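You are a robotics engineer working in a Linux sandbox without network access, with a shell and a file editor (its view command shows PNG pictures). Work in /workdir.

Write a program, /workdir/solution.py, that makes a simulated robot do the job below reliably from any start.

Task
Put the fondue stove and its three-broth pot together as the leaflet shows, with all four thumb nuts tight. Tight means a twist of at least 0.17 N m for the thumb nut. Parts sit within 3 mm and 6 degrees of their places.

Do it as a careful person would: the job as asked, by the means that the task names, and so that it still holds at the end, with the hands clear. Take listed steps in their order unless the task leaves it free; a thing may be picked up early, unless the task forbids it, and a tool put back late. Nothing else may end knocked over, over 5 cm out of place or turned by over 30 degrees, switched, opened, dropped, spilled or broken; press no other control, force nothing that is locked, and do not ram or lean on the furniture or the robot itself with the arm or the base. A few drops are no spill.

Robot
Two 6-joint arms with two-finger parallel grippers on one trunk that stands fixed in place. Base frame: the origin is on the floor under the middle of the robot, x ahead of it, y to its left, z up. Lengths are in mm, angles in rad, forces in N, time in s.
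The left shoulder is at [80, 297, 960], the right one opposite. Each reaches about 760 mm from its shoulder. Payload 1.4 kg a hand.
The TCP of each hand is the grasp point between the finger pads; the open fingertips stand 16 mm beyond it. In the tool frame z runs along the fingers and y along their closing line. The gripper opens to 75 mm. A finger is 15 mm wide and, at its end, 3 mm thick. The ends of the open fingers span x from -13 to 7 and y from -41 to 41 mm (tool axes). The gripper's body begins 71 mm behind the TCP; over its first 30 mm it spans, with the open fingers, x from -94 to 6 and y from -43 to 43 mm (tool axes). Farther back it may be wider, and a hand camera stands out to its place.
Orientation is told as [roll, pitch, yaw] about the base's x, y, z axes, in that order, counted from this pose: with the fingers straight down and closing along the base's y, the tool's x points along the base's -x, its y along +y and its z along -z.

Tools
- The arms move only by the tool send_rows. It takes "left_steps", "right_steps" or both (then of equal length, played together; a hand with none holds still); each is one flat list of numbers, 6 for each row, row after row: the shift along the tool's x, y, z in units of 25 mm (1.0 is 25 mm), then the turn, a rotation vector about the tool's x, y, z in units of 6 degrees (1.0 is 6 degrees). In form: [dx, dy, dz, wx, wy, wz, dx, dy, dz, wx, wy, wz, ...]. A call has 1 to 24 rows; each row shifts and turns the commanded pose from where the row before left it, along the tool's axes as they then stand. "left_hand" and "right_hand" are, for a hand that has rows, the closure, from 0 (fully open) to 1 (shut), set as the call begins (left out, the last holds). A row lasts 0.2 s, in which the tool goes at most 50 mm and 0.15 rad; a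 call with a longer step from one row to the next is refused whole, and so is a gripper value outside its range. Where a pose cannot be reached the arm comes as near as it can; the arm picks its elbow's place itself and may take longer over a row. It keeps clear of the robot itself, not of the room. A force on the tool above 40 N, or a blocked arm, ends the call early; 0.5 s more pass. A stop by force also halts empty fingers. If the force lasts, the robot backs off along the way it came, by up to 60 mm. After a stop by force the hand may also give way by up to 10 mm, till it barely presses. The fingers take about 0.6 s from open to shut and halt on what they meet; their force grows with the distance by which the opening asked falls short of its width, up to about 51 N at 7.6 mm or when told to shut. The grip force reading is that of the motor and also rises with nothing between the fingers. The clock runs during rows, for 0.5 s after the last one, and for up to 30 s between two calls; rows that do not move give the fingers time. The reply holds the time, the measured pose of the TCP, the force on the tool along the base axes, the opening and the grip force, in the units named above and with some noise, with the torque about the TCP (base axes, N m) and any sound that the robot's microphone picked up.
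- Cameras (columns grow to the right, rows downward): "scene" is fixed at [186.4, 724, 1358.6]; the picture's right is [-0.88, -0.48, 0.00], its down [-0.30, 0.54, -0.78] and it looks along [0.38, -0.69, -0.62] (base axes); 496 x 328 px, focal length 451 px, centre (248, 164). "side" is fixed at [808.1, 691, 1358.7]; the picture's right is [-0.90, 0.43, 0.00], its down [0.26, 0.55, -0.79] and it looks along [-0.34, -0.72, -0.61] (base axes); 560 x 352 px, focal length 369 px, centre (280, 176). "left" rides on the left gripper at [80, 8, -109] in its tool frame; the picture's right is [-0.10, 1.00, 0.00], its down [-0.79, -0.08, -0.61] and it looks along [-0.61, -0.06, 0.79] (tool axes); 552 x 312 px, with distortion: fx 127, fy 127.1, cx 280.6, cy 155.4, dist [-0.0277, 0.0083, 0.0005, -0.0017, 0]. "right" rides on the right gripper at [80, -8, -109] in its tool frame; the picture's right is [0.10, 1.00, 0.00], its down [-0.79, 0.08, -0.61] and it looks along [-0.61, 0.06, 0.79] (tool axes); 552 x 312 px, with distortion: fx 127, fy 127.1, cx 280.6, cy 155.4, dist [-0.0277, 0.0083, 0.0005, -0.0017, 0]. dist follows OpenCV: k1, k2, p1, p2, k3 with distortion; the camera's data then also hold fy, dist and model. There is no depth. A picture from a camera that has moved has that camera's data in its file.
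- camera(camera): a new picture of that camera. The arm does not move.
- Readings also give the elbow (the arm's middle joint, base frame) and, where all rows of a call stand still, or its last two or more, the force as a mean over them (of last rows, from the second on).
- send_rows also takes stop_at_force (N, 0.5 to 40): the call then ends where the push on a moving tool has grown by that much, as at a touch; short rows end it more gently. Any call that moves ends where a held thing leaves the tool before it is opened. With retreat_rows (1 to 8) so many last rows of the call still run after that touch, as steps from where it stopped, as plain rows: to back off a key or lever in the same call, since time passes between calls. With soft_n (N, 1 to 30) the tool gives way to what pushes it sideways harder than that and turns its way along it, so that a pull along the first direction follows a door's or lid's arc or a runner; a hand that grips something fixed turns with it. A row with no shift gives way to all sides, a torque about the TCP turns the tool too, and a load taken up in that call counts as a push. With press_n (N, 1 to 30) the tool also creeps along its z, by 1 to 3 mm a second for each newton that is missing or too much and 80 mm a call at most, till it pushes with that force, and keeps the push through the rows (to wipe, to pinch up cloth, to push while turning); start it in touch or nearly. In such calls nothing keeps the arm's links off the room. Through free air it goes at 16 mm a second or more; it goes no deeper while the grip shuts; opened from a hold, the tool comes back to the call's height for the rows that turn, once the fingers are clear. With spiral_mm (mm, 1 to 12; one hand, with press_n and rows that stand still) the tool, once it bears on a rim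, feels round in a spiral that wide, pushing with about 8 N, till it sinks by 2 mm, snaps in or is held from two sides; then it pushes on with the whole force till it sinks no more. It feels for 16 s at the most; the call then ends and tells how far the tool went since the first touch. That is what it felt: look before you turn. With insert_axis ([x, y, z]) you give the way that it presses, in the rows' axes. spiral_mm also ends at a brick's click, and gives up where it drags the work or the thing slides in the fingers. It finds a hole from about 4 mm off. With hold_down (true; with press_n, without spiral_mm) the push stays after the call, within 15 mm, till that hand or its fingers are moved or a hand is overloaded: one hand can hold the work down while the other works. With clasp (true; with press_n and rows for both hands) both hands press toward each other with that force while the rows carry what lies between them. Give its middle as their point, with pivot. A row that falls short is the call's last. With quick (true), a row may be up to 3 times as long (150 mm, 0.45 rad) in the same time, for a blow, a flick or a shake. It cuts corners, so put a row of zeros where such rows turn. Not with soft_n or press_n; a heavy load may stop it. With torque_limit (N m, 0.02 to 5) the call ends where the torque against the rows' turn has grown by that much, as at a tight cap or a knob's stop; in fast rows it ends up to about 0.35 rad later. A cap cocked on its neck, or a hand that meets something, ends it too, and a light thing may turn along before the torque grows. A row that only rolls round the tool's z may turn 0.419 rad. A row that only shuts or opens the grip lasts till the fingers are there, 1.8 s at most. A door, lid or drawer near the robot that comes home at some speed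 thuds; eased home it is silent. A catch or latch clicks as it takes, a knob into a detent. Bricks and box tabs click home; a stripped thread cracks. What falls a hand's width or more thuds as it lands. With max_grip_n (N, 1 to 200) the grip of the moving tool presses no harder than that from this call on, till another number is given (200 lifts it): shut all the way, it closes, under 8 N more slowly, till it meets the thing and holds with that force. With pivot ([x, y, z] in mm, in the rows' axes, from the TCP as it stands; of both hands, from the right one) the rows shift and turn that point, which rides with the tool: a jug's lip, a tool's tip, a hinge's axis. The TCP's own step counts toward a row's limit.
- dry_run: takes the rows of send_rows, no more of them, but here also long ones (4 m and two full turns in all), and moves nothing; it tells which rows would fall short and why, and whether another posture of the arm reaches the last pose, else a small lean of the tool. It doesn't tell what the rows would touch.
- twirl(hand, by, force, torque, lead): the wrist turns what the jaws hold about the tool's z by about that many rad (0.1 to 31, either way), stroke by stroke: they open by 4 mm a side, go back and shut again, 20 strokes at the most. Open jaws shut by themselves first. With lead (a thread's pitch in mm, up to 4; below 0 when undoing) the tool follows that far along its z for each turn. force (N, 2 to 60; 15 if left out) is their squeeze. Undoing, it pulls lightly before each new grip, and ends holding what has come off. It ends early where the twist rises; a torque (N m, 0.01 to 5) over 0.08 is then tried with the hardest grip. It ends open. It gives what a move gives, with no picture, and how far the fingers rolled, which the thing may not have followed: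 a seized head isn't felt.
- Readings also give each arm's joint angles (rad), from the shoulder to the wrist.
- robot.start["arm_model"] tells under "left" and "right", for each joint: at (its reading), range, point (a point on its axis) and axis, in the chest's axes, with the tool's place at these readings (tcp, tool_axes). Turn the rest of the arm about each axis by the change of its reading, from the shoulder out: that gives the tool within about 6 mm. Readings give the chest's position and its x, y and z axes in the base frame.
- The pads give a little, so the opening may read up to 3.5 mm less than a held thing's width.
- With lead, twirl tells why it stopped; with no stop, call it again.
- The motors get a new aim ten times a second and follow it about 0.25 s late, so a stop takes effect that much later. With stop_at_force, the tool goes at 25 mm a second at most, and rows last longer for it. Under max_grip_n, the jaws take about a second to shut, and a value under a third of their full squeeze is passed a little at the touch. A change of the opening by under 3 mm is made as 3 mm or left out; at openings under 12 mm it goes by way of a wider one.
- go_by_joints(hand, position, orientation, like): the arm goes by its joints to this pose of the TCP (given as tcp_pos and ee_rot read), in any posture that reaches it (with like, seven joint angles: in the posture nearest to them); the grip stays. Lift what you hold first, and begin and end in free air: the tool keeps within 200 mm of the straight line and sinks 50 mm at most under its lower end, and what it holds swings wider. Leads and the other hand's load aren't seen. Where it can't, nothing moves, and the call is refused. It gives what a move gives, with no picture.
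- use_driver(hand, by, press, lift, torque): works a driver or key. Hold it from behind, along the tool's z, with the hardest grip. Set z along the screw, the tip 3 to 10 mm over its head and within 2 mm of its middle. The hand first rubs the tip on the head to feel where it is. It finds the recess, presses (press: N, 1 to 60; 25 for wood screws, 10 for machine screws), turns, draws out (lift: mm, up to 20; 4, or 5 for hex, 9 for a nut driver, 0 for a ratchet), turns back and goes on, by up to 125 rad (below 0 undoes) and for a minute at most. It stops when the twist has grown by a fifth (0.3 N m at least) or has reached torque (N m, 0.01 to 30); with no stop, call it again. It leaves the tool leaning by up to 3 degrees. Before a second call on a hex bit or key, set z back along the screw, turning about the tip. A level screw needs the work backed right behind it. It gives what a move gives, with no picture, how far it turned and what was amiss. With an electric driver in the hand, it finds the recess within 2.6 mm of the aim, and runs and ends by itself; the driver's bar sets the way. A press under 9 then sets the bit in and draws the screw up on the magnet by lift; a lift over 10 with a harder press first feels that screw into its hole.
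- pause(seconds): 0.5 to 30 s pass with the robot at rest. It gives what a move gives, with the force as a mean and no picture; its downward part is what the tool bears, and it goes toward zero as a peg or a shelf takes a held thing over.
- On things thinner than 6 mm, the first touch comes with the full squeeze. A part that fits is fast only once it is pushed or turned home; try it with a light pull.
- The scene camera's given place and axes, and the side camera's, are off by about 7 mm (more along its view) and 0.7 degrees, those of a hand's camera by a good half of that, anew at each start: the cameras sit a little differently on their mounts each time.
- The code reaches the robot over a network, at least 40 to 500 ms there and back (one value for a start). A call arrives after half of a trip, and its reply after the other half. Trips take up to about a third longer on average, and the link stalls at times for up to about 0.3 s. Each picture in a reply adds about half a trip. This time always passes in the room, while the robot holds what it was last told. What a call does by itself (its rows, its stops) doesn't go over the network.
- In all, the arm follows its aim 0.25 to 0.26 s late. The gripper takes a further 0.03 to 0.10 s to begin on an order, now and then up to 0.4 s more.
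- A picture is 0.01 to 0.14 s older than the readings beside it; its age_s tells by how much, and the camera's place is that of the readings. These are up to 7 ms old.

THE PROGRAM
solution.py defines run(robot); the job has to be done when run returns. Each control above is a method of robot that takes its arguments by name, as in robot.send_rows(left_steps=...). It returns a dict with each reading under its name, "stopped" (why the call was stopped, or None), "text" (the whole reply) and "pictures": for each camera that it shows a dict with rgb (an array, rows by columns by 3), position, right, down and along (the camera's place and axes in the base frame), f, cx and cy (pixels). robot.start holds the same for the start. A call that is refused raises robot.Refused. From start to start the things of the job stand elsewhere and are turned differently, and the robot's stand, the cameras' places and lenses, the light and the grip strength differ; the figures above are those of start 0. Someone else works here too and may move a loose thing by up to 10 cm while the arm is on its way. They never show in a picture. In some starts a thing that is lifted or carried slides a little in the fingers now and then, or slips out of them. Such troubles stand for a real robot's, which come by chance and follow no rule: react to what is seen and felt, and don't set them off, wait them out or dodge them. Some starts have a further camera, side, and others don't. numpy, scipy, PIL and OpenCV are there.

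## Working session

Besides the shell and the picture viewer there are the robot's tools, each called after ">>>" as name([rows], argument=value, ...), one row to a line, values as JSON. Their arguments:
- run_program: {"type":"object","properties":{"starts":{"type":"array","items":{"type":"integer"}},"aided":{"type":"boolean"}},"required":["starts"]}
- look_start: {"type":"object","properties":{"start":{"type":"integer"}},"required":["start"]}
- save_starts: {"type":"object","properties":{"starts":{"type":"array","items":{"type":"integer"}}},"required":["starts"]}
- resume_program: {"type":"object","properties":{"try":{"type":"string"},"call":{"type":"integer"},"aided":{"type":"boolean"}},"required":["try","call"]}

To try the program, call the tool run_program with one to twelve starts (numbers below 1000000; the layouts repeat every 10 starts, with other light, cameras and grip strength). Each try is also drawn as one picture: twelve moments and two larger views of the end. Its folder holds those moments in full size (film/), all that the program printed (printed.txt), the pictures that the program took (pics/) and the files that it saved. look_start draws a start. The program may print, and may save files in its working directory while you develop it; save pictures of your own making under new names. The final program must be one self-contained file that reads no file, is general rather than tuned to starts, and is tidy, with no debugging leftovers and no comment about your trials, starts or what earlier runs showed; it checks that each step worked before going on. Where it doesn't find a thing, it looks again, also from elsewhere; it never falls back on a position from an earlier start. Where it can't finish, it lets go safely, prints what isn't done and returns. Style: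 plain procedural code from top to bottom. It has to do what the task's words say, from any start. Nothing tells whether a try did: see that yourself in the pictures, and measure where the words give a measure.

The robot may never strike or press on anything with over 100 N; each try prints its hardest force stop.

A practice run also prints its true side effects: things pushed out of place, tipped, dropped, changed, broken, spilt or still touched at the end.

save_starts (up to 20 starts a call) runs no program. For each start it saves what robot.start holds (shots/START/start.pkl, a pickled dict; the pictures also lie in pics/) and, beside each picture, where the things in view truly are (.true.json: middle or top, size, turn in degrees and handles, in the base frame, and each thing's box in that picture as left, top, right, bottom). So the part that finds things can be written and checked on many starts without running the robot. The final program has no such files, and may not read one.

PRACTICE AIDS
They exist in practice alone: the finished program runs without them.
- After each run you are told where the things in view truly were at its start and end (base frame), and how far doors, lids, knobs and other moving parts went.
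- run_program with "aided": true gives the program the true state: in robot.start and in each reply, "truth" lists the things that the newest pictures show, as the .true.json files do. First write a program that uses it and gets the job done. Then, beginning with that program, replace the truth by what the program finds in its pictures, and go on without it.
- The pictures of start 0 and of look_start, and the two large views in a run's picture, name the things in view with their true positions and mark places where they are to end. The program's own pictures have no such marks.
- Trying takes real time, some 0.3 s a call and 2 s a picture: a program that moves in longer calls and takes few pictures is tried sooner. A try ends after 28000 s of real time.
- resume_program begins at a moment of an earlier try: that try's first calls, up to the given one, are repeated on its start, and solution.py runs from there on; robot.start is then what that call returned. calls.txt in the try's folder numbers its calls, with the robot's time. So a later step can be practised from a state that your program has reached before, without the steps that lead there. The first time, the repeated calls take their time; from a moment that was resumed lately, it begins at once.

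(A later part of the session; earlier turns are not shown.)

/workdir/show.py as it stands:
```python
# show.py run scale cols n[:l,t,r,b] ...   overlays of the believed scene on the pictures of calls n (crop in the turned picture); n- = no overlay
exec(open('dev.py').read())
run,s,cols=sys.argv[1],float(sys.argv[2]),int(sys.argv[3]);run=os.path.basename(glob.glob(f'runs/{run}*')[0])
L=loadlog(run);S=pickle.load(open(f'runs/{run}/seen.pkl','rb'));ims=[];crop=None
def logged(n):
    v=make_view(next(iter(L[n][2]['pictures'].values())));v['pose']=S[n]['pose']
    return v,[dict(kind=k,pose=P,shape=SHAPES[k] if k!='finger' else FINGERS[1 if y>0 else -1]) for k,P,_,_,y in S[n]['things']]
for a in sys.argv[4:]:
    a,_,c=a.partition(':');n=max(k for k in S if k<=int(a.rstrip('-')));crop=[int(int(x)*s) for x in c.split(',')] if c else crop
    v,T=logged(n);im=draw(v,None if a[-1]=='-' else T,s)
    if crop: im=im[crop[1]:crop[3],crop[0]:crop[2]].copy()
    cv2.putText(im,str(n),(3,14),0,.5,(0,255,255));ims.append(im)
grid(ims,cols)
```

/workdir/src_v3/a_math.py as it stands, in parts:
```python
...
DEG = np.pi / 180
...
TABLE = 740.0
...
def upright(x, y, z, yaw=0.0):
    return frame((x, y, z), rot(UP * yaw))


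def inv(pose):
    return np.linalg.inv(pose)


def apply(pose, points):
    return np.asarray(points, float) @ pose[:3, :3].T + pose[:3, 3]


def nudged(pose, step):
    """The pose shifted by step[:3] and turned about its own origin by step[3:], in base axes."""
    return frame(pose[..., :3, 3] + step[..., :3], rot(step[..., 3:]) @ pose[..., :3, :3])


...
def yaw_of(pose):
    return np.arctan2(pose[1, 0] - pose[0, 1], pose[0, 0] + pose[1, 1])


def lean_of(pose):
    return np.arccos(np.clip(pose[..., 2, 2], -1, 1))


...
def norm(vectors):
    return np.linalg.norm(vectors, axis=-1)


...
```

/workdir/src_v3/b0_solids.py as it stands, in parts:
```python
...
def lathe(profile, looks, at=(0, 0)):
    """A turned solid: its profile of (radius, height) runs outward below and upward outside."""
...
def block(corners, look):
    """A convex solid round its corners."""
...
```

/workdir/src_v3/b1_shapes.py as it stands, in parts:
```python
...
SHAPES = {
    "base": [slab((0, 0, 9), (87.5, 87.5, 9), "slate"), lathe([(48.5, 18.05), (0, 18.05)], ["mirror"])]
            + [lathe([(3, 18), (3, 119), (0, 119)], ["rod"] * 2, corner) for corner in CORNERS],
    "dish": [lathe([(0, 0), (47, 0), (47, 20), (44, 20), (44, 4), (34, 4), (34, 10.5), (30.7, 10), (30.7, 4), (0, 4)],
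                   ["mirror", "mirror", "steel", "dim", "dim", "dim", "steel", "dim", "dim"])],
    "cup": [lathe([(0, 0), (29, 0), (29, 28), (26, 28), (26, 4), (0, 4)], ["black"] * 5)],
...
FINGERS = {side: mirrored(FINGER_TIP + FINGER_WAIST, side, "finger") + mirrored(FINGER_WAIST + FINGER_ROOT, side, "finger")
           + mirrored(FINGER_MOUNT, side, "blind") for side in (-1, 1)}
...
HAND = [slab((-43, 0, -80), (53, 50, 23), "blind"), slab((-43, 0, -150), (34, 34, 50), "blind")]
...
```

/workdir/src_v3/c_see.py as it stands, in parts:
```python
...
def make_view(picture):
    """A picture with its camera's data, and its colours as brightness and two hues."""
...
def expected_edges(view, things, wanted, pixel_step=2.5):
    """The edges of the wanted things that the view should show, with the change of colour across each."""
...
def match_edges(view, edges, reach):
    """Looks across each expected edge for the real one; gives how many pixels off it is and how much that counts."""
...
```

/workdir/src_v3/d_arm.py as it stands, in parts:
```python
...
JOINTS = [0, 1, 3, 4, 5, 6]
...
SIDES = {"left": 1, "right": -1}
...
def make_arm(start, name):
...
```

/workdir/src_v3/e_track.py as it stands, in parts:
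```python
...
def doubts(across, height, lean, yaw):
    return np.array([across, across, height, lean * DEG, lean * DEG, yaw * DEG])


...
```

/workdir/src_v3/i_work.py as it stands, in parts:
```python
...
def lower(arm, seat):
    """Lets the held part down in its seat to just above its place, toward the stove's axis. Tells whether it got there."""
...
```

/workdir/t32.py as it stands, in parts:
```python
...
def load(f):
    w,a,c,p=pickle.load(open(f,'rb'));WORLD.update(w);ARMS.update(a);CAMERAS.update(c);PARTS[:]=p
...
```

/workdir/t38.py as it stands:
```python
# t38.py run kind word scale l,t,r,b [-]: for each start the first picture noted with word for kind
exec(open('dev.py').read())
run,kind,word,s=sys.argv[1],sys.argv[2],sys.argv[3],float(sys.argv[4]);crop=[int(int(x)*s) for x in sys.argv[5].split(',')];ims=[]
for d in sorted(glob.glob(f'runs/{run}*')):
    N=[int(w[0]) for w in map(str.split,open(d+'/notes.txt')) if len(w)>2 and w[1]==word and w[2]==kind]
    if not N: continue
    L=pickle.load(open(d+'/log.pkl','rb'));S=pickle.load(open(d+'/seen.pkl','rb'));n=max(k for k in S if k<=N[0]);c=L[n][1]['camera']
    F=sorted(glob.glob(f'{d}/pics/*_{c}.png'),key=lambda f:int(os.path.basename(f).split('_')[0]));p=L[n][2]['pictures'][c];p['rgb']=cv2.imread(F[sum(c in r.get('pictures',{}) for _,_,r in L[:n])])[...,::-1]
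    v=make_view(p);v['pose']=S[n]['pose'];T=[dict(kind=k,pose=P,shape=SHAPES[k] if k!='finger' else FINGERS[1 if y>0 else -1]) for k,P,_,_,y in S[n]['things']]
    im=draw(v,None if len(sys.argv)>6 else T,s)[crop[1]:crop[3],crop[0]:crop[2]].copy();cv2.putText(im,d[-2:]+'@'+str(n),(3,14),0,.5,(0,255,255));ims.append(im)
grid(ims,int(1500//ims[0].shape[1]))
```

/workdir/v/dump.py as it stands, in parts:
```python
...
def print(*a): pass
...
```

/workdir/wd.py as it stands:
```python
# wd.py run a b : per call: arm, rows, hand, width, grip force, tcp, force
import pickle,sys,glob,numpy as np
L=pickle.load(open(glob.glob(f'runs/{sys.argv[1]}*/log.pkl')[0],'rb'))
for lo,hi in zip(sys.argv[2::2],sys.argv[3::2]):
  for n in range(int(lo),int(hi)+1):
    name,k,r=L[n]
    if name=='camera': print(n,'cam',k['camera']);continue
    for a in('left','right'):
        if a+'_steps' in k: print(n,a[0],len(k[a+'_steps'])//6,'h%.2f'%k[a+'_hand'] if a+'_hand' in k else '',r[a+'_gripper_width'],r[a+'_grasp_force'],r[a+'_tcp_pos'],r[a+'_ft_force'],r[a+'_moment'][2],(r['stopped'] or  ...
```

View /workdir/v/m1.png

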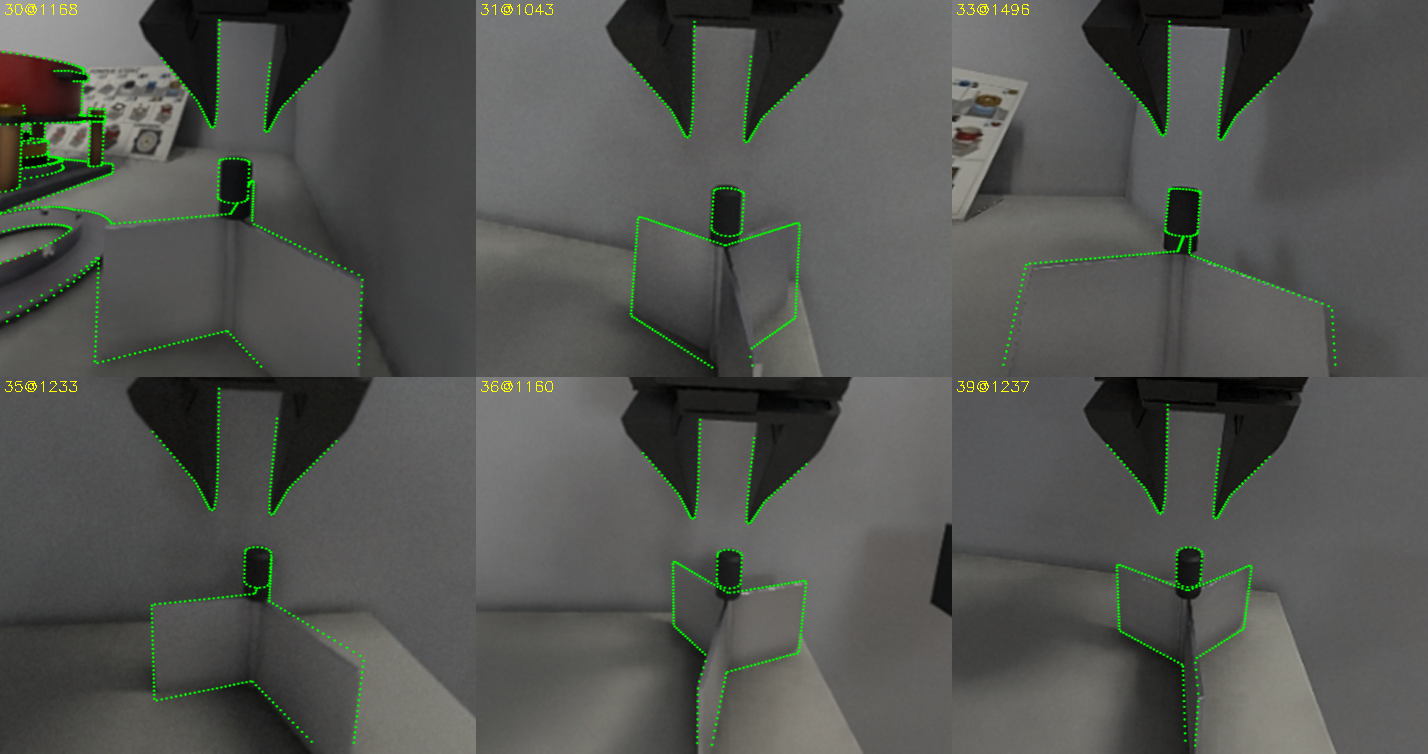

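View /workdir/v/m2.png

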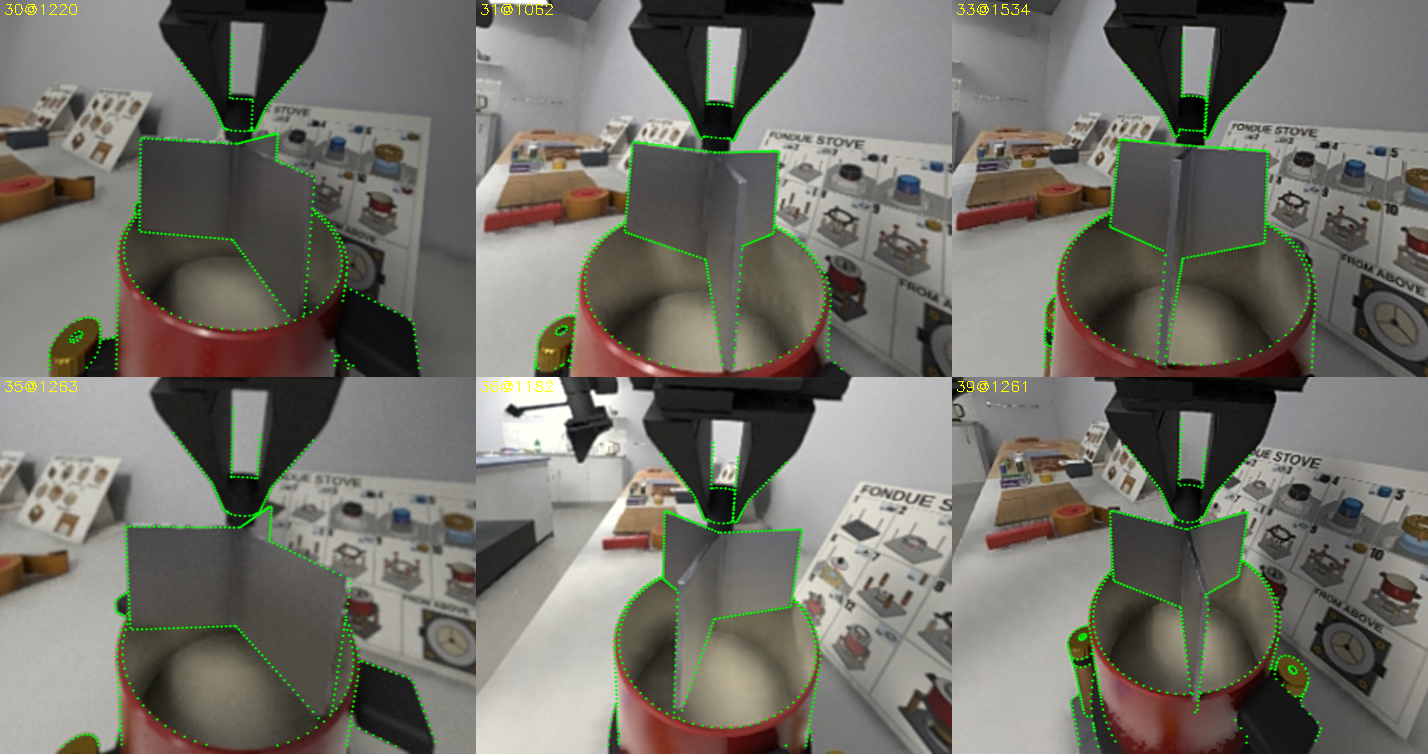

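```bash
cd /workdir; export OMP_NUM_THREADS=1; python show.py 015_start35 4 2 1263-:185,130,375,312 1263; cp v/m.png v/m1.png; cat t22.py | head -50; cat calib.py | head -40; grep -h '"three-way' -A12 shots/0/pics/000_scene.true.json | tr -d ' \n' | cut -c1-400
```

```text
# fit profile parameters with poses pinned by physics; per-view nuisance small
exec(open('dev.py').read())
from scipy.optimize import minimize
def gather(kind,runs,least=15,sup0=.5,far=230):
    out=[]
    for run,a,b in runs:
        L=loadlog(run);S=pickle.load(open(f'runs/{run}/seen.pkl','rb'))
        for n,s in S.items():
            if not a<=n<=b or s['tool'] is None: continue
            base=[P for k,P,*_ in s['things'] if k=='base']
            for j,(k,P,sup,sh,_) in enumerate(s['things']):
                if k!=kind or not sh or sh<least or sup<sup0 or norm(P[:3,3]-s['pose'][:3,3])>far or not base: continue
                q=inv(base[0])@P;seated=False
                if abs(P[2,3]-TABLE)<.7: P=upright(*P[:2,3],TABLE,yaw_of(P))
                elif kind in('nut','leg') and norm(abs(q[:2,3])-67)<3 and q[2,3]<SEATS[kind]['height']+1.5: P=base[0]@upright(*np.sign(q[:2,3])*67,q[2,3] if kind=='nut' else 18);seated=True
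                elif kind not in('nut','leg') and norm(q[:2,3])<4 and abs(q[2,3]-SEATS[kind]['height'])<3: P=base[0]@upright(*q[:2,3]*(kind!='ring'),SEATS[kind]['height'],yaw_of(q));seated=True
                else: continue
                v=make_view(next(iter(L[n][2]['pictures'].values())));v['pose']=s['pose'];v['blinds']=[dict(shape=HAND,pose=s['tool'])]
                T=[dict(kind=kk,pose=PP,shape=SHAPES[kk] if kk!='finger' else FINGERS[1 if y>0 else -1]) for kk,PP,_,_,y in s['things']];T[j]['pose']=P
                out.append((v,T,j,seated))
    return out
def refit(v,T,j,shape,doubt,reaches=(3,2,2)):
    T=[dict(t) for t in T];T[j]['shape']=shape;P0=T[j]['pose'];x=np.zeros(6);sup=0
    for reach in reaches:
        e=expected_edges(v,T,[j])
        if len(e['worth'])<8: return None
        miss,w=match_edges(v,e,reach);sup=(e['worth']*(w>.3*e['worth'])*(abs(miss)<1)).sum()/e['worth'].sum();w=w/(1+(miss/(.25*reach))**2)/.64
        e['world']=e['world']-P0[:3,3];H,g=evidence(e,miss,w);x=np.linalg.solve(H+np.diag(1/doubt**2),g+H@x);T[j]['pose']=nudged(P0,x)
    sight=heading(bearing(P0[:3,3]-v['pose'][:3,3]))
    return np.r_[x[:3]@sight,x[:3]@np.cross(UP,sight),x[2],sup,np.sqrt(np.mean(np.minimum(miss[w>.2],1.5)**2))]
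def report(name,D,shape,doubt,reaches=(3,2,2)):
    R=np.array([r for r in(refit(v,T,j,shape,doubt,reaches) for v,T,j,_ in D) if r is not None])
    print(f'{name:34s} n{len(R)} along {np.median(R[:,0]):.2f}+-{R[:,0].std():.2f} across {np.median(R[:,1]):.2f}+-{R[:,1].std():.2f} z {np.median(R[:,2]):.2f}+-{R[:,2].std():.2f} sup {R[:,3].mean():.2f}/{np.percentile(R[:,3],10):.2f} rms {np.nanmean(R[:,4]):.3f}',flush=True)
RUNS=[('012_start6',0,1020),('012_start4',0,900),('013_start6',0,999),('013_start16',0,999)]
if __name__=='__main__':
    D=[d for d in gather('nut',RUNS[:1]) if d[3]];free=doubts(4,3,1,1)
    for r,c in((12.5,0),(12.5,.8),(12.5,1.5),(12.2,0),(12.2,.8)):
        report(f'nut {r} {c}',D,[lathe([(3,0),(r-c-.01,0),(r,c+.01),(r,13-c-.01),(r-c-.01,13),(3,13),(3,0)],['brass']*5+['hole'])],free)
    D=[d for d in gather('leg',RUNS) if d[3]][::4]
    for r,c in((11,0),(11,.8),(10.8,0)):
        report(f'leg {r} {c}',D,[lathe([(4.4,0),(r-c-.01,0),(r,c+.01),(r,80-c-.01),(r-c-.01,80),(4.4,80),(4.4,0)],['wood']*5+['hole'])],free)
    D=gather('ring',RUNS,80)[::4]
    for ri,ro,h in((57,76,10),(56,76,10),(57,78,10),(56,77,10),(57,77,10),(57,76,9)):
        report(f'ring {ri} {ro} {h}',D,[lathe([(ri,0),(ro,0),(ro,h),(ri,h),(ri,0)],['black']*4)]+SHAPES['ring'][1:],free)
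# calib.py kinds runs... : least-squares corrections of the lathe profiles from logged close views
exec(open('t22.py').read().split("if __name__")[0])
kinds=sys.argv[1].split(',');data={k:[d[:3] for d in gather(k,RUNS,25,.0 if k=='guard' else .45)] for k in kinds}
for kind in kinds:
    D=data[kind][::max(1,len(data[kind])//30)];shape=SHAPES[kind]
    lath=[s for s in shape if 'profile' in s];groups={}
    for s in lath: groups.setdefault(s['profile'].tobytes(),[]).append(s)
    groups=list(groups.values());V0=np.concatenate([g[0]['profile'] for g in groups]);N=2*len(V0)+1
    for it in range(5):
        H=np.zeros((N,N));b=np.zeros(N);sups=[]
        for v,T,k in D:
            e=expected_edges(v,T,[k])
            if len(e['worth'])<10: continue
            miss,w=match_edges(v,e,4 if it<2 else 2.5);sups.append((e['worth']*(w>.3*e['worth'])*(abs(miss)<1)).sum()/e['worth'].sum());w=w/(1+(miss/.7)**2)/.5**2
            A=np.zeros((len(miss),N));P=T[k]['pose'];sl=e['slope']@P[:3,:3];o=0
            for g in groups:
                pr=g[0]['profile']
                for s in g:
                    q=e['local']-s['at'];r=norm(q[:,:2]);rz=np.c_[r,q[:,2]];sr=(sl[:,:2]*q[:,:2]).sum(1)/np.maximum(r,1e-6);done=np.zeros(len(r),bool)
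                    for j,p in enumerate(pr):
                        m=(norm(rz-p)<1e-4)&~done;A[m,o+2*j]=sr[m];A[m,o+2*j+1]=sl[m,2];done|=m
                    for j in range(len(pr)-1):
                        d=pr[j+1]-pr[j];t=(rz-pr[j])@d/(d@d);m=(norm(rz-pr[j]-t[:,None]*d)<1e-4)&(t>0)&(t<1)&~done
                        j2=0 if j+2==len(pr) and np.all(pr[0]==pr[-1]) else j+1
                        A[m,o+2*j]=sr[m]*(1-t[m]);A[m,o+2*j2]=sr[m]*t[m];done|=m
                o+=2*len(pr)
            A[:,-1]=e['outward']
            B=np.c_[e['slope'],np.cross(e['world']-P[:3,3],e['slope'])];C=np.linalg.inv(B.T@(B*w[:,None])+np.diag(1/doubts(3,.25,.2,1.5)**2))
            AB=A.T@(B*w[:,None]);H+=A.T@(A*w[:,None])-AB@C@AB.T;b+=A.T@(w*miss)-AB@C@(B.T@(w*miss))
            x=C@(B.T@(w*miss));T[k]['pose']=nudged(P,x*[1,1,0,0,0,1])
        V=np.concatenate([g[0]['profile'] for g in groups])
        sig=np.full(V.shape,2.);sig[V0[:,0]==V0[:,0].max(),0]=.03 if kind not in('base','ring') else 2;sig[V0[:,1]==0,1]=.02
        if kind!='base': sig[V0[:,1]==V0[:,1].max(),1]=.2
        pri=1/np.r_[sig.ravel(),.3]**2;C=np.linalg.inv(H/8+np.diag(pri));x=C@(b/8-pri*np.r_[(V-V0).ravel(),0]);o=0
        for g in groups:
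            pr=g[0]['profile'];new=pr+x[o:o+2*len(pr)].reshape(-1,2);o+=2*len(pr);closed=np.all(pr[0]==pr[-1])
            if closed: new[-1]=new[0]
            for s in g: s['profile']=new;c=new[:-1] if closed else new;s['circles']=c[c[:,0]>0.5]
        if it in(0,4): print(kind,len(D),'support %.2f'%np.mean(sups),'swell %.2f'%x[-1])
    V=np.concatenate([g[0]['profile'] for g in groups]);sd=np.sqrt(np.diag(C))[:-1].reshape(-1,2)
{"time_s":0.0,"things":[{"name":"steeldripdish","centre":[661.0,322.0,750.0],"size":[94.0,94.0,20.0],"yaw":44.0,"tilt":0,"foot_top_z":[740.0,760.0],"box":[97,198,152,243]},{"name":"blackburnercup","centre":[381.0,-110.0,754.0],"size":[58.0,58.0,28.0],"yaw":-90.0,"tilt":0,"foot_top_z":[740.0,768.0],"box":[343,124,364,149]},{"name":"bluefueltin","centre":[309.0,-24.0,759.0],"size":[50.0,50.0,38.0],"
```

View /workdir/v/m1.png

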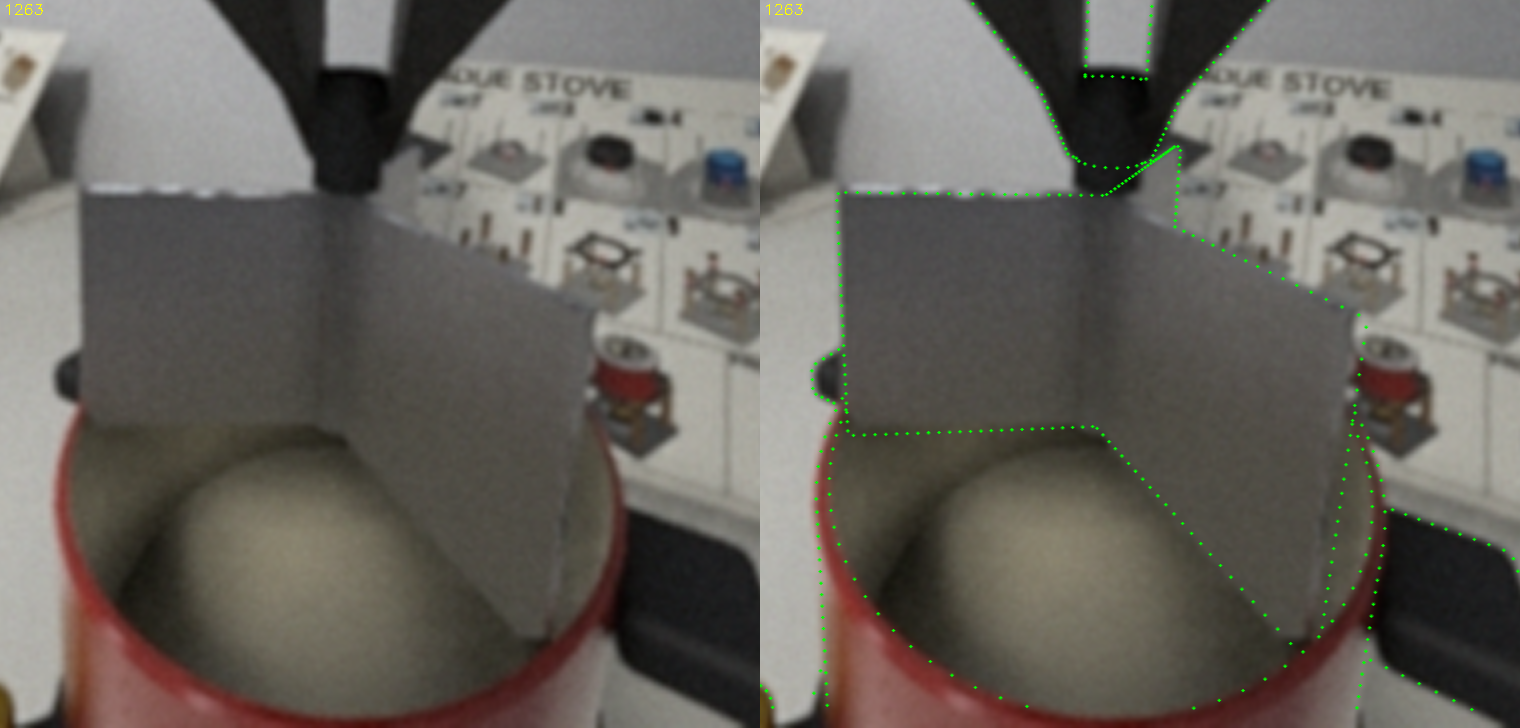

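```bash
cd /workdir; export OMP_NUM_THREADS=1 OPENBLAS_NUM_THREADS=1; cat > t39.py <<'E'
# divider dimensions by linear least squares over logged views (per-view pose as nuisance)
exec(open('dev.py').read())
def views_with(kind,runs,least,far):
    out=[]
    for d in runs:
        L=pickle.load(open(d+'/log.pkl','rb'));S=pickle.load(open(d+'/seen.pkl','rb'));F={c:sorted(glob.glob(f'{d}/pics/*_{c}.png'),key=lambda f:int(os.path.basename(f).split('_')[0])) for c in SIDES};cnt={c:0 for c in SIDES}
        for n,(name,k,r) in enumerate(L):
            for c,p in r.get('pictures',{}).items():
                if c not in SIDES: continue
                f=F[c][cnt[c]];cnt[c]+=1
                if n not in S: continue
                s=S[n]
                for j,(kk,P,sup,sh,_) in enumerate(s['things']):
                    if kk==kind and sh and sh>least and norm(P[:3,3]-s['pose'][:3,3])<far:
                        p['rgb']=cv2.imread(f)[...,::-1];v=make_view(p);v['pose']=s['pose'];v['blinds']=[dict(shape=HAND,pose=s['tool'])];v['n']=(d[-2:],n,sup)
                        out.append((v,[dict(kind=a,pose=PP,shape=SHAPES[a] if a!='finger' else FINGERS[1 if y>0 else -1]) for a,PP,_,_,y in s['things']],j))
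    return out
def shape(L,H,kb,kr,c,top=96,t=1,cz=None):
    blade=[(x,y,z) for x,z in((0,0),(L-c,0),(L,cz or c),(L,H),(0,H)) for y in(-t,t)]
    return [lathe([(0,kb),(kr,kb),(kr,top),(0,top)],['black']*3)]+[block(apply(upright(0,0,0,a),blade),'mirror') for a in np.radians([0,120,240])]
if __name__=='__main__':
    D=[d for d in views_with('divider',sorted(glob.glob('runs/015*')),25,260) if d[0]['n'][2]>.4 and lean_of(d[1][d[2]]['pose'])<6*DEG]
    D=[d for d in D if not(780<d[1][d[2]]['pose'][2,3]<900 and norm(d[1][d[2]]['pose'][:2,3]-d[1][0]['pose'][:2,3])<20)];D=D[::max(1,len(D)//50)];print(len(D))
    p=np.array([65.2,66,66,8.5,3.])
    for v,T,j in D:
        if abs(T[j]['pose'][2,3]-TABLE)<1.5: T[j]['pose']=upright(*T[j]['pose'][:2,3],TABLE,yaw_of(T[j]['pose']));v['pin']=1
    for it in range(6):
        H=np.zeros((6,6));b=np.zeros(6);sups=[]
        for v,T,j in D:
            T[j]['shape']=shape(*p);e=expected_edges(v,T,[j]);P=T[j]['pose']
            if len(e['worth'])<10: continue
            miss,w=match_edges(v,e,4 if it<3 else 2.5);sups.append((e['worth']*(w>.3*e['worth'])*(abs(miss)<1)).sum()/e['worth'].sum());w=w/(1+(miss/.7)**2)/.25
            q=e['local'];r=norm(q[:,:2]);sl=e['slope']@P[:3,:3];sr=(sl[:,:2]*q[:,:2]).sum(1)/np.maximum(r,1e-6);knob=(abs(r-p[3])<1e-3)&(q[:,2]>p[2]-1e-3);ch=(r>p[0]-p[4]+.01)&(q[:,2]>0.01)&(q[:,2]<p[4]-.01)
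            A=np.c_[sr*(r>p[0]-p[4]),sl[:,2]*(~knob&(abs(q[:,2]-p[1])<1e-3)),sl[:,2]*(knob&(abs(q[:,2]-p[2])<1e-3)),sr*knob,-sr*ch,e['outward']]
            B=np.c_[e['slope'],np.cross(e['world']-P[:3,3],e['slope'])];C=np.linalg.inv(B.T@(B*w[:,None])+np.diag(1/(doubts(3,.3,.3,2) if 'pin' in v else doubts(2,2,2,2))**2))
            AB=A.T@(B*w[:,None]);H+=A.T@(A*w[:,None])-AB@C@AB.T;b+=A.T@(w*miss)-AB@C@(B.T@(w*miss));x=C@(B.T@(w*miss));T[j]['pose']=nudged(P,x*([1,1,0,0,0,1] if 'pin' in v else 1))
        C=np.linalg.inv(H/4+np.diag(1/np.array([2,3,3,1,2,.3])**2));x=C@b/4;p+=x[:5];print(p,'swell %.2f'%x[5],'sd',np.sqrt(np.diag(C)),'sup %.2f'%np.mean(sups))
E
time python t39.py
```

```text
43
[65.74 64.9  66.59  8.64  3.93] swell 0.15 sd [0.17 0.17 0.23 0.1  0.45 0.08] sup 0.52
[65.6  64.44 66.95  8.65  4.  ] swell 0.15 sd [0.15 0.16 0.22 0.09 0.39 0.08] sup 0.56
[65.52 64.17 67.12  8.67  4.26] swell 0.15 sd [0.14 0.15 0.18 0.09 0.32 0.07] sup 0.59
[65.44 63.99 67.16  8.66  4.35] swell 0.15 sd [0.14 0.14 0.16 0.09 0.27 0.07] sup 0.62
[65.39 63.9  67.15  8.66  4.39] swell 0.16 sd [0.13 0.13 0.15 0.09 0.27 0.07] sup 0.63
[65.33 63.82 67.14  8.65  4.41] swell 0.16 sd [0.13 0.13 0.14 0.09 0.27 0.07] sup 0.63
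real	0m7.338s
user	0m6.964s
sys	0m0.336s
```

```bash
cd /workdir; export OMP_NUM_THREADS=1 OPENBLAS_NUM_THREADS=1; for s in 33 36 39; do echo == $s; awk '/fit divider/{f=1} f' runs/015_start$s/notes.txt | grep -v "hover\| at \|width\|regain" | head -13 | cut -c1-140; done; python show.py 015_start39 1.7 3 1261:130,90,410,312 1263 1265 1269; cp v/m.png v/m1.png
```

```text
== 33
1494 fit divider [608.6 -116.8] right cost 1.0 tilt 65 
1504   find near divider 0.52 [0. 0.] lean 0
1504 TROUBLE the divider was not where it had been 
1504 fit divider [607.4 -115.1] right cost 1.0 tilt 55 
1511  shut divider 0.40/95 [-1.8 0.2 -0.6 -0.3 -0.2 0.]
1513  lifted divider 0.43/106 [-2.4 0.2 -1.6 -0.3 0.6 -0.1] 17.0 [4.4, 1.2, -2.3]
1516  over divider 0.74/101 base 0.00/0 [-4.1 2.9 85.9 -0.1 1.7 -0.2]
1527   above divider 0.66/102 [1.7 1.2 13.3 -0.3 -0.7 0.5]
1534  probe divider 0.65/105 [-4.5 -1.8 -8.4 -1.5 2.7 0.5]
1536   lower divider 0.13/77 [20.1 9.7 -35.3 1.9 -5.3 1.2] [5.1, 3.2, 4.3]
1538   lower divider 0.49/73 [4.1 -2.2 -34.6 -10.5 6.7 -0.6] [2.3, 1.6, 10.8]
1540   lower divider 0.69/47 [19.5 18.8 -15. 4.1 -10.8 3.3] [-6.9, 3.1, 23.5]
1542   lower divider 0.03/54 [16.9 11.6 -12.6 1.8 -9.9 4.4] [-11.6, -1.3, 14.4]
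== 36
1157 fit divider [496. -50.2] right cost 0.9 tilt 45 
1165  shut divider 0.29/92 [-3. 0.3 1.2 -0. 0. 0.2]
1167  lifted divider 0.18/92 [-3. 0.3 1.2 -0. 0. 0.2] 16.8 [0.0, -0.8, -2.6]
1170  over divider 0.73/85 base 1.00/4 [8.5 8. 89.2 0.3 -2.4 -0.7]
1180   above divider 0.59/84 [-4.5 -1.8 -3.3 -0.7 1. 0.4]
1182  probe divider 0.69/82 [-2.8 -1.5 -2.2 -0.3 0.7 0.4]
1183   felt divider 0.69/82 [-6.1 -8.9 -31.4 -6. 4.2 0.2]
1184  spiral divider 0.44/88 [-7. -8. -26.5 -14.8 11.5 -7.] base 0.00/0 [488.5 -61.1 -0.9]
1186   lower divider 0.08/38 [0. 9.5 -63.9 2.5 -0.7 1.] [2.0, 3.2, 4.3]
1188   lower divider 0.23/30 [-14.6 23.6 -57.1 15.3 8.3 4.4] [2.4, 3.8, 4.6]
1190   lower divider 0.30/37 [-5.2 19.6 -58.5 12.6 5.5 2.5] [3.7, 1.7, 4.4]
1192   lower divider 0.43/39 [-14.5 13.8 -56.8 9. 5.8 9.1] [1.8, 1.1, 8.7]
1196  left divider 0.39/75 [-22.1 22.3 40.2 11.4 13.6 -1.5] base 0.00/0 [475.4 -63.8 7.4]
== 39
1234 fit divider [502. -102.7] right cost 0.7 tilt 40 
1243  shut divider 0.41/96 [-2.1 0.4 0. -0.2 -0.4 -0.2]
1245  lifted divider 0.38/91 [0.8 -0.2 2. -1.4 -3.6 -1.7] 16.6 [-0.6, 0.2, -3.3]
1248  over divider 0.77/88 base 1.00/9 [-2.1 3. 94.5 -0.7 0.4 0.3]
1254   above divider 0.72/88 [0.2 0.2 4. -0.1 0.1 -0.1]
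1261  probe divider 0.72/88 [-5.4 -2.7 -10. -0.8 2.2 -0.2]
1263   lower divider 0.35/75 [18.7 26.3 -43.3 4.3 -6.3 8.4] [3.6, 4.8, 5.0]
1265   lower divider 0.14/58 [17.9 18.7 -55. 3.4 -4.4 1.6] [2.3, 3.8, 4.6]
1267   lower divider 0.36/58 [3.9 28.6 -46. 11.3 2.7 -1.9] [4.3, 4.0, 3.7]
1269   lower divider 0.40/44 [4.5 23.8 -52.7 6.9 -0.3 -4.3] [-1.1, -0.6, 20.4]
1273  left divider 0.37/85 [11.6 34.2 38.8 3.9 -5.9 -1.5] base 0.00/0 [501.3 -100.2 2.]
1275  left divider 0.24/57 [12.5 34. 38.7 3.6 -5.9 -0.6] base 1.00/40 [499.6 -102.8 -0.4]
1277  left divider 0.50/55 [9.3 32.5 40.1 2.1 -3.6 0.1] base 0.98/32 [501.1 -104.7 -0.7]
```

```bash
cd /workdir
python - <<'E'
import pickle,glob,re,numpy as np
for f in sorted(glob.glob('runs/01[2457]*/log.pkl')):
    L=pickle.load(open(f,'rb'));N=[l.split() for l in open(f.replace('log.pkl','notes.txt'))];out=[];picks=0
    for n,(name,k,r) in enumerate(L):
        if r.get('stopped') and 'left the tool' in r['stopped']:
            a='left' if '(left' in r['stopped'] else 'right';w=[w for w in N if len(w)>2 and w[1] in('fit','park','tighten') and int(w[0])<=n][-1]
            sh=[int(x[0]) for x in N if len(x)>1 and x[1]=='shut' and int(x[0])<=n]
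            nxt=[' '.join(x[1:4])+' '+' '.join(x[-2:]) for x in N if len(x)>2 and x[1]=='find' and int(x[0])>n][:1]
            out.append(f"{n} {w[1]} {w[2]} pick#{len(sh)} +{n-sh[-1]}calls z{r[a+'_tcp_pos'][2]:.0f} t{r['t']:.0f} {nxt}")
    print(f[5:16],' | '.join(out[:3]))
E
```

```text
012_start4/ 91 fit cup pick#2 +3calls z880 t216 ['find near cup lean 0']
012_start6/ 1024 fit nut pick#18 +3calls z920 t1995 ['find near nut lean 0']
012_start9/ 235 fit snuffer pick#6 +3calls z884 t390 ['find near snuffer lean 0']
014_start21 
014_start23 
014_start24 
014_start26 
014_start28 293 fit cup pick#8 +1calls z820 t629 ['find near cup lean 1']
014_start29 
015_start30 1115 tighten right pick#16 +132calls z872 t2219 []
015_start31 
015_start32 
015_start33 1110 tighten left pick#15 +46calls z888 t1795 ['find near divider lean 0']
015_start34 519 tighten right pick#12 +83calls z898 t796 [] | 520 tighten right pick#12 +84calls z884 t798 []
015_start35 
015_start36 
015_start37 
015_start38 858 fit nut pick#14 +1calls z788 t1444 ['find near nut lean 0'] | 1025 fit nut pick#16 +3calls z918 t1758 ['find near nut lean 1'] | 1115 fit nut pick#18 +7calls z915 t1911 ['find near nut lean 5']
015_start39 
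017_start26 
017_start29 
```

```bash
cd /workdir; export OMP_NUM_THREADS=1; awk '$1>=1164 && $1<=1200' runs/015_start30/notes.txt | grep -v "regain\|hover\|width" | cut -c1-170 | head -12; python wd.py 015_start30 1176 1183; awk '$1>=1222 && $1<=1232' runs/015_start35/notes.txt | grep -v "regain\|hover\|width" | cut -c1-170 | head; python wd.py 015_start35 1223 1227; python - <<'E'
import pickle,numpy as np
exec(open('dev.py').read())
for s,n in((30,1181),(35,1225)):
    L=pickle.load(open(f'runs/015_start{s}/log.pkl','rb'));arm=make_arm(L[0][2],'right')
    for m in (n-2,n-1,n,n+1):
        r=L[m][2]
        if 'right_joint angles' in r: print(m,np.array(r['right_joint angles'])[JOINTS]/DEG,r['right_elbow'],r['right_ee_rot'])
    print(arm['range']/DEG);print([l for l in L[n][2]['text'].split('\n') if 'stop' in l or 'reach' in l or 'sound' in l])
E
```

```text
1166  left pot 0.84/148 [0.5 0. 1.3 0.5 0.2 -2.6] base 1.00/17 [546.5 -55.1 -0.3]
1166 fit divider [546.9 -55.6] right cost 0.8 tilt 50 
1176  at [15.3 -2.3 19.1 -0.5 0.8 0.5]
1178  shut divider 0.57/89 [-11. 0.4 -25.6 -3.3 -1.8 -4.1]
1180  lifted divider 0.70/90 [-10.9 0.3 -25.7 -3.4 -1.7 -3.7] 15.4 [0.6, 0.5, -3.6]
1181 STOP stopped in row 6 (right hand): the arm was blocked; the commanded pose is now the measured one
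1181 TROUBLE stopped in row 6 (right hand): the arm was blocked; the commanded pose is now the measured one 
1192  parked divider 0.50/109 [1.8 -4.8 -0.1 -0. 0. -1.9]
1192 fit divider [547.4 -52.5] right cost 0.8 tilt 50 
1198  at [-1.2 0.3 0.6 0.2 0.1 0.1]
1200  shut divider 0.25/90 [-0.4 -1.1 -0.4 -0.1 0. 0.2]
1176 r 4  34.4 0.0 [398.3, -419.7, 805.9] [1.2, -1.1, -3.1] 0.01 
1177 r 1 h1.00 15.4 51.2 [399.1, -419.8, 806.9] [0.7, 0.3, -0.4] -0.04 
1178 cam right
1179 r 4  15.4 51.0 [407.7, -425.2, 822.3] [0.6, 0.5, -3.6] 0.03 
1180 cam right
1181 r 23  15.4 50.8 [406.8, -435.2, 913.3] [-0.1, 0.5, -0.3] -0.01 (right hand): the arm was blocked; the comm
1182 r 3  15.4 51.2 [387.1, -435.7, 913.5] [4.2, 6.3, -3.5] 0.02 
1183 r 5  15.4 50.9 [388.9, -428.3, 822.8] [-0.7, -1.2, 0.4] 0.02 
1224  left pot 0.80/188 [1.5 0.1 0.3 0.1 0.2 0.1] base 1.00/3 [555.6 -175.2 -0.9]
1224 fit divider [556.5 -175.1] right cost 0.6 tilt 45 
1225 STOP stopped in row 15 (right hand): the arm was blocked; the commanded pose is now the measured one
1225 TROUBLE stopped in row 15 (right hand): the arm was blocked; the commanded pose is now the measured one 
1228 STOP stopped in row 3 (right hand): the arm was blocked; the commanded pose is now the measured one
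1228 TROUBLE stopped in row 3 (right hand): the arm was blocked; the commanded pose is now the measured one 
1231 fit divider [556.5 -175.1] right cost 0.7 tilt 45 
1223 r 5  21.5 0.1 [541.6, -213.9, 979.3] [1.0, -0.3, -1.8] 0.03 
1224 cam right
1225 r 16 h0.53 34.5 0.0 [478.7, -541.2, 949.8] [2.0, 0.8, -2.4] -0.03  (right hand): the arm was blocked; the com
1226 r 2  34.5 0.1 [478.6, -541.4, 956.7] [0.3, 0.7, -2.6] 0.05 
1227 r 1 h0.33 50.5 0.1 [477.2, -541.1, 956.6] [0.2, 1.0, -1.8] 0.02 
1179 [-28.71  13.18 143.7  -21.49  63.71 -24.52] [130.0, -339.0, 1217.2] [-0.005, -0.878, 0.119]
1181 [-30.02  -1.49 132.53   5.5   63.83 -25.21] [71.1, -306.1, 1224.1] [-0.005, -0.862, 0.105]
1182 [-31.    -3.5  131.61  12.78  64.69 -27.67] [62.9, -302.0, 1224.1] [0.002, -0.793, 0.098]
[[-148.  -88.    2.  -88.    2. -118.]
 [ 173.  118.  175.   88.  178.  118.]]
['stops so far: 1', 'stopped in row 6 (right hand): the arm was blocked; the commanded pose is now the measured one']
1223 [ 18.39  26.53  78.72  44.18 126.39  54.2 ] [191.0, -257.0, 1196.0] [0.162, -0.792, -0.873]
1225 [-35.7   19.31  98.09  20.28  66.58 -25.5 ] [146.9, -363.0, 1208.9] [-0.037, -0.824, -0.004]
1226 [-35.7   18.91  97.17  21.43  67.32 -23.89] [146.0, -360.9, 1210.2] [-0.019, -0.824, -0.042]
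[[-148.  -88.    2.  -88.    2. -118.]
 [ 173.  118.  175.   88.  178.  118.]]
['stops so far: 1', 'stopped in row 15 (right hand): the arm was blocked; the commanded pose is now the measured one']
```

View /workdir/v/m1.png

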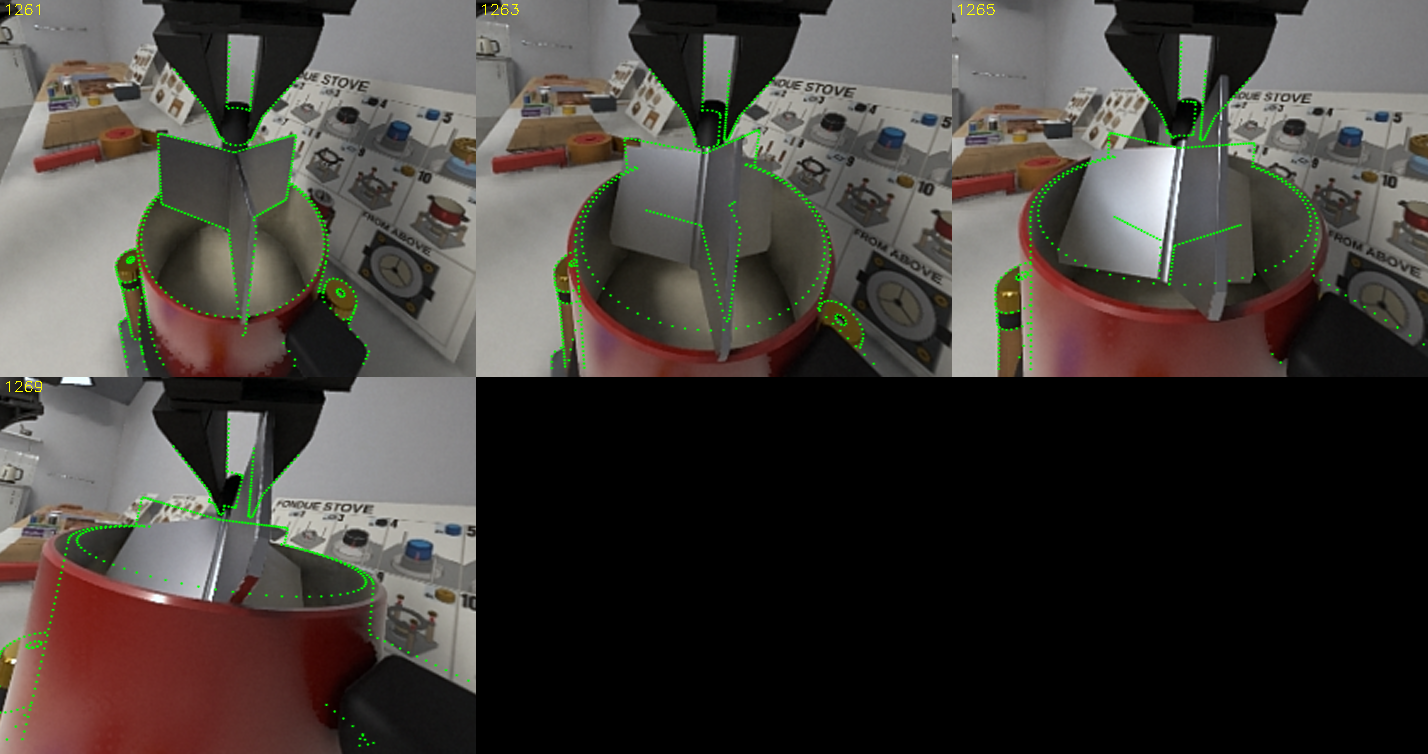

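```bash
cd /workdir
python wd.py 015_start39 1254 1264
```

```text
1254 r 2  16.6 54.4 [499.9, -98.7, 1025.1] [-4.2, -1.3, -3.0] 0.02 
1255 r 2  16.6 54.5 [499.5, -98.4, 1025.2] [0.2, -0.5, -1.1] 0.03 
1256 r 2  16.6 53.8 [501.4, -100.3, 1022.3] [-2.0, -0.6, -1.9] 0.03 
1257 r 2  16.6 54.1 [500.6, -98.4, 1018.3] [-5.4, -2.5, -4.0] 0.02 
1258 r 2  16.6 54.1 [497.5, -98.2, 1014.3] [2.7, -0.6, 0.5] 0.04 
1259 r 2  16.6 54.0 [499.2, -97.9, 1013.5] [-4.2, -1.2, -2.6] 0.03 
1260 r 2  16.6 54.0 [498.1, -98.0, 1011.5] [1.2, -0.8, 0.9] 0.05 
1261 cam right
1262 r 8  16.9 54.1 [510.7, -86.6, 979.9] [3.6, 4.8, 5.0] -0.11 
1263 cam right
1264 r 7  16.9 54.2 [516.4, -88.5, 964.4] [2.3, 3.8, 4.6] 0.08 
```

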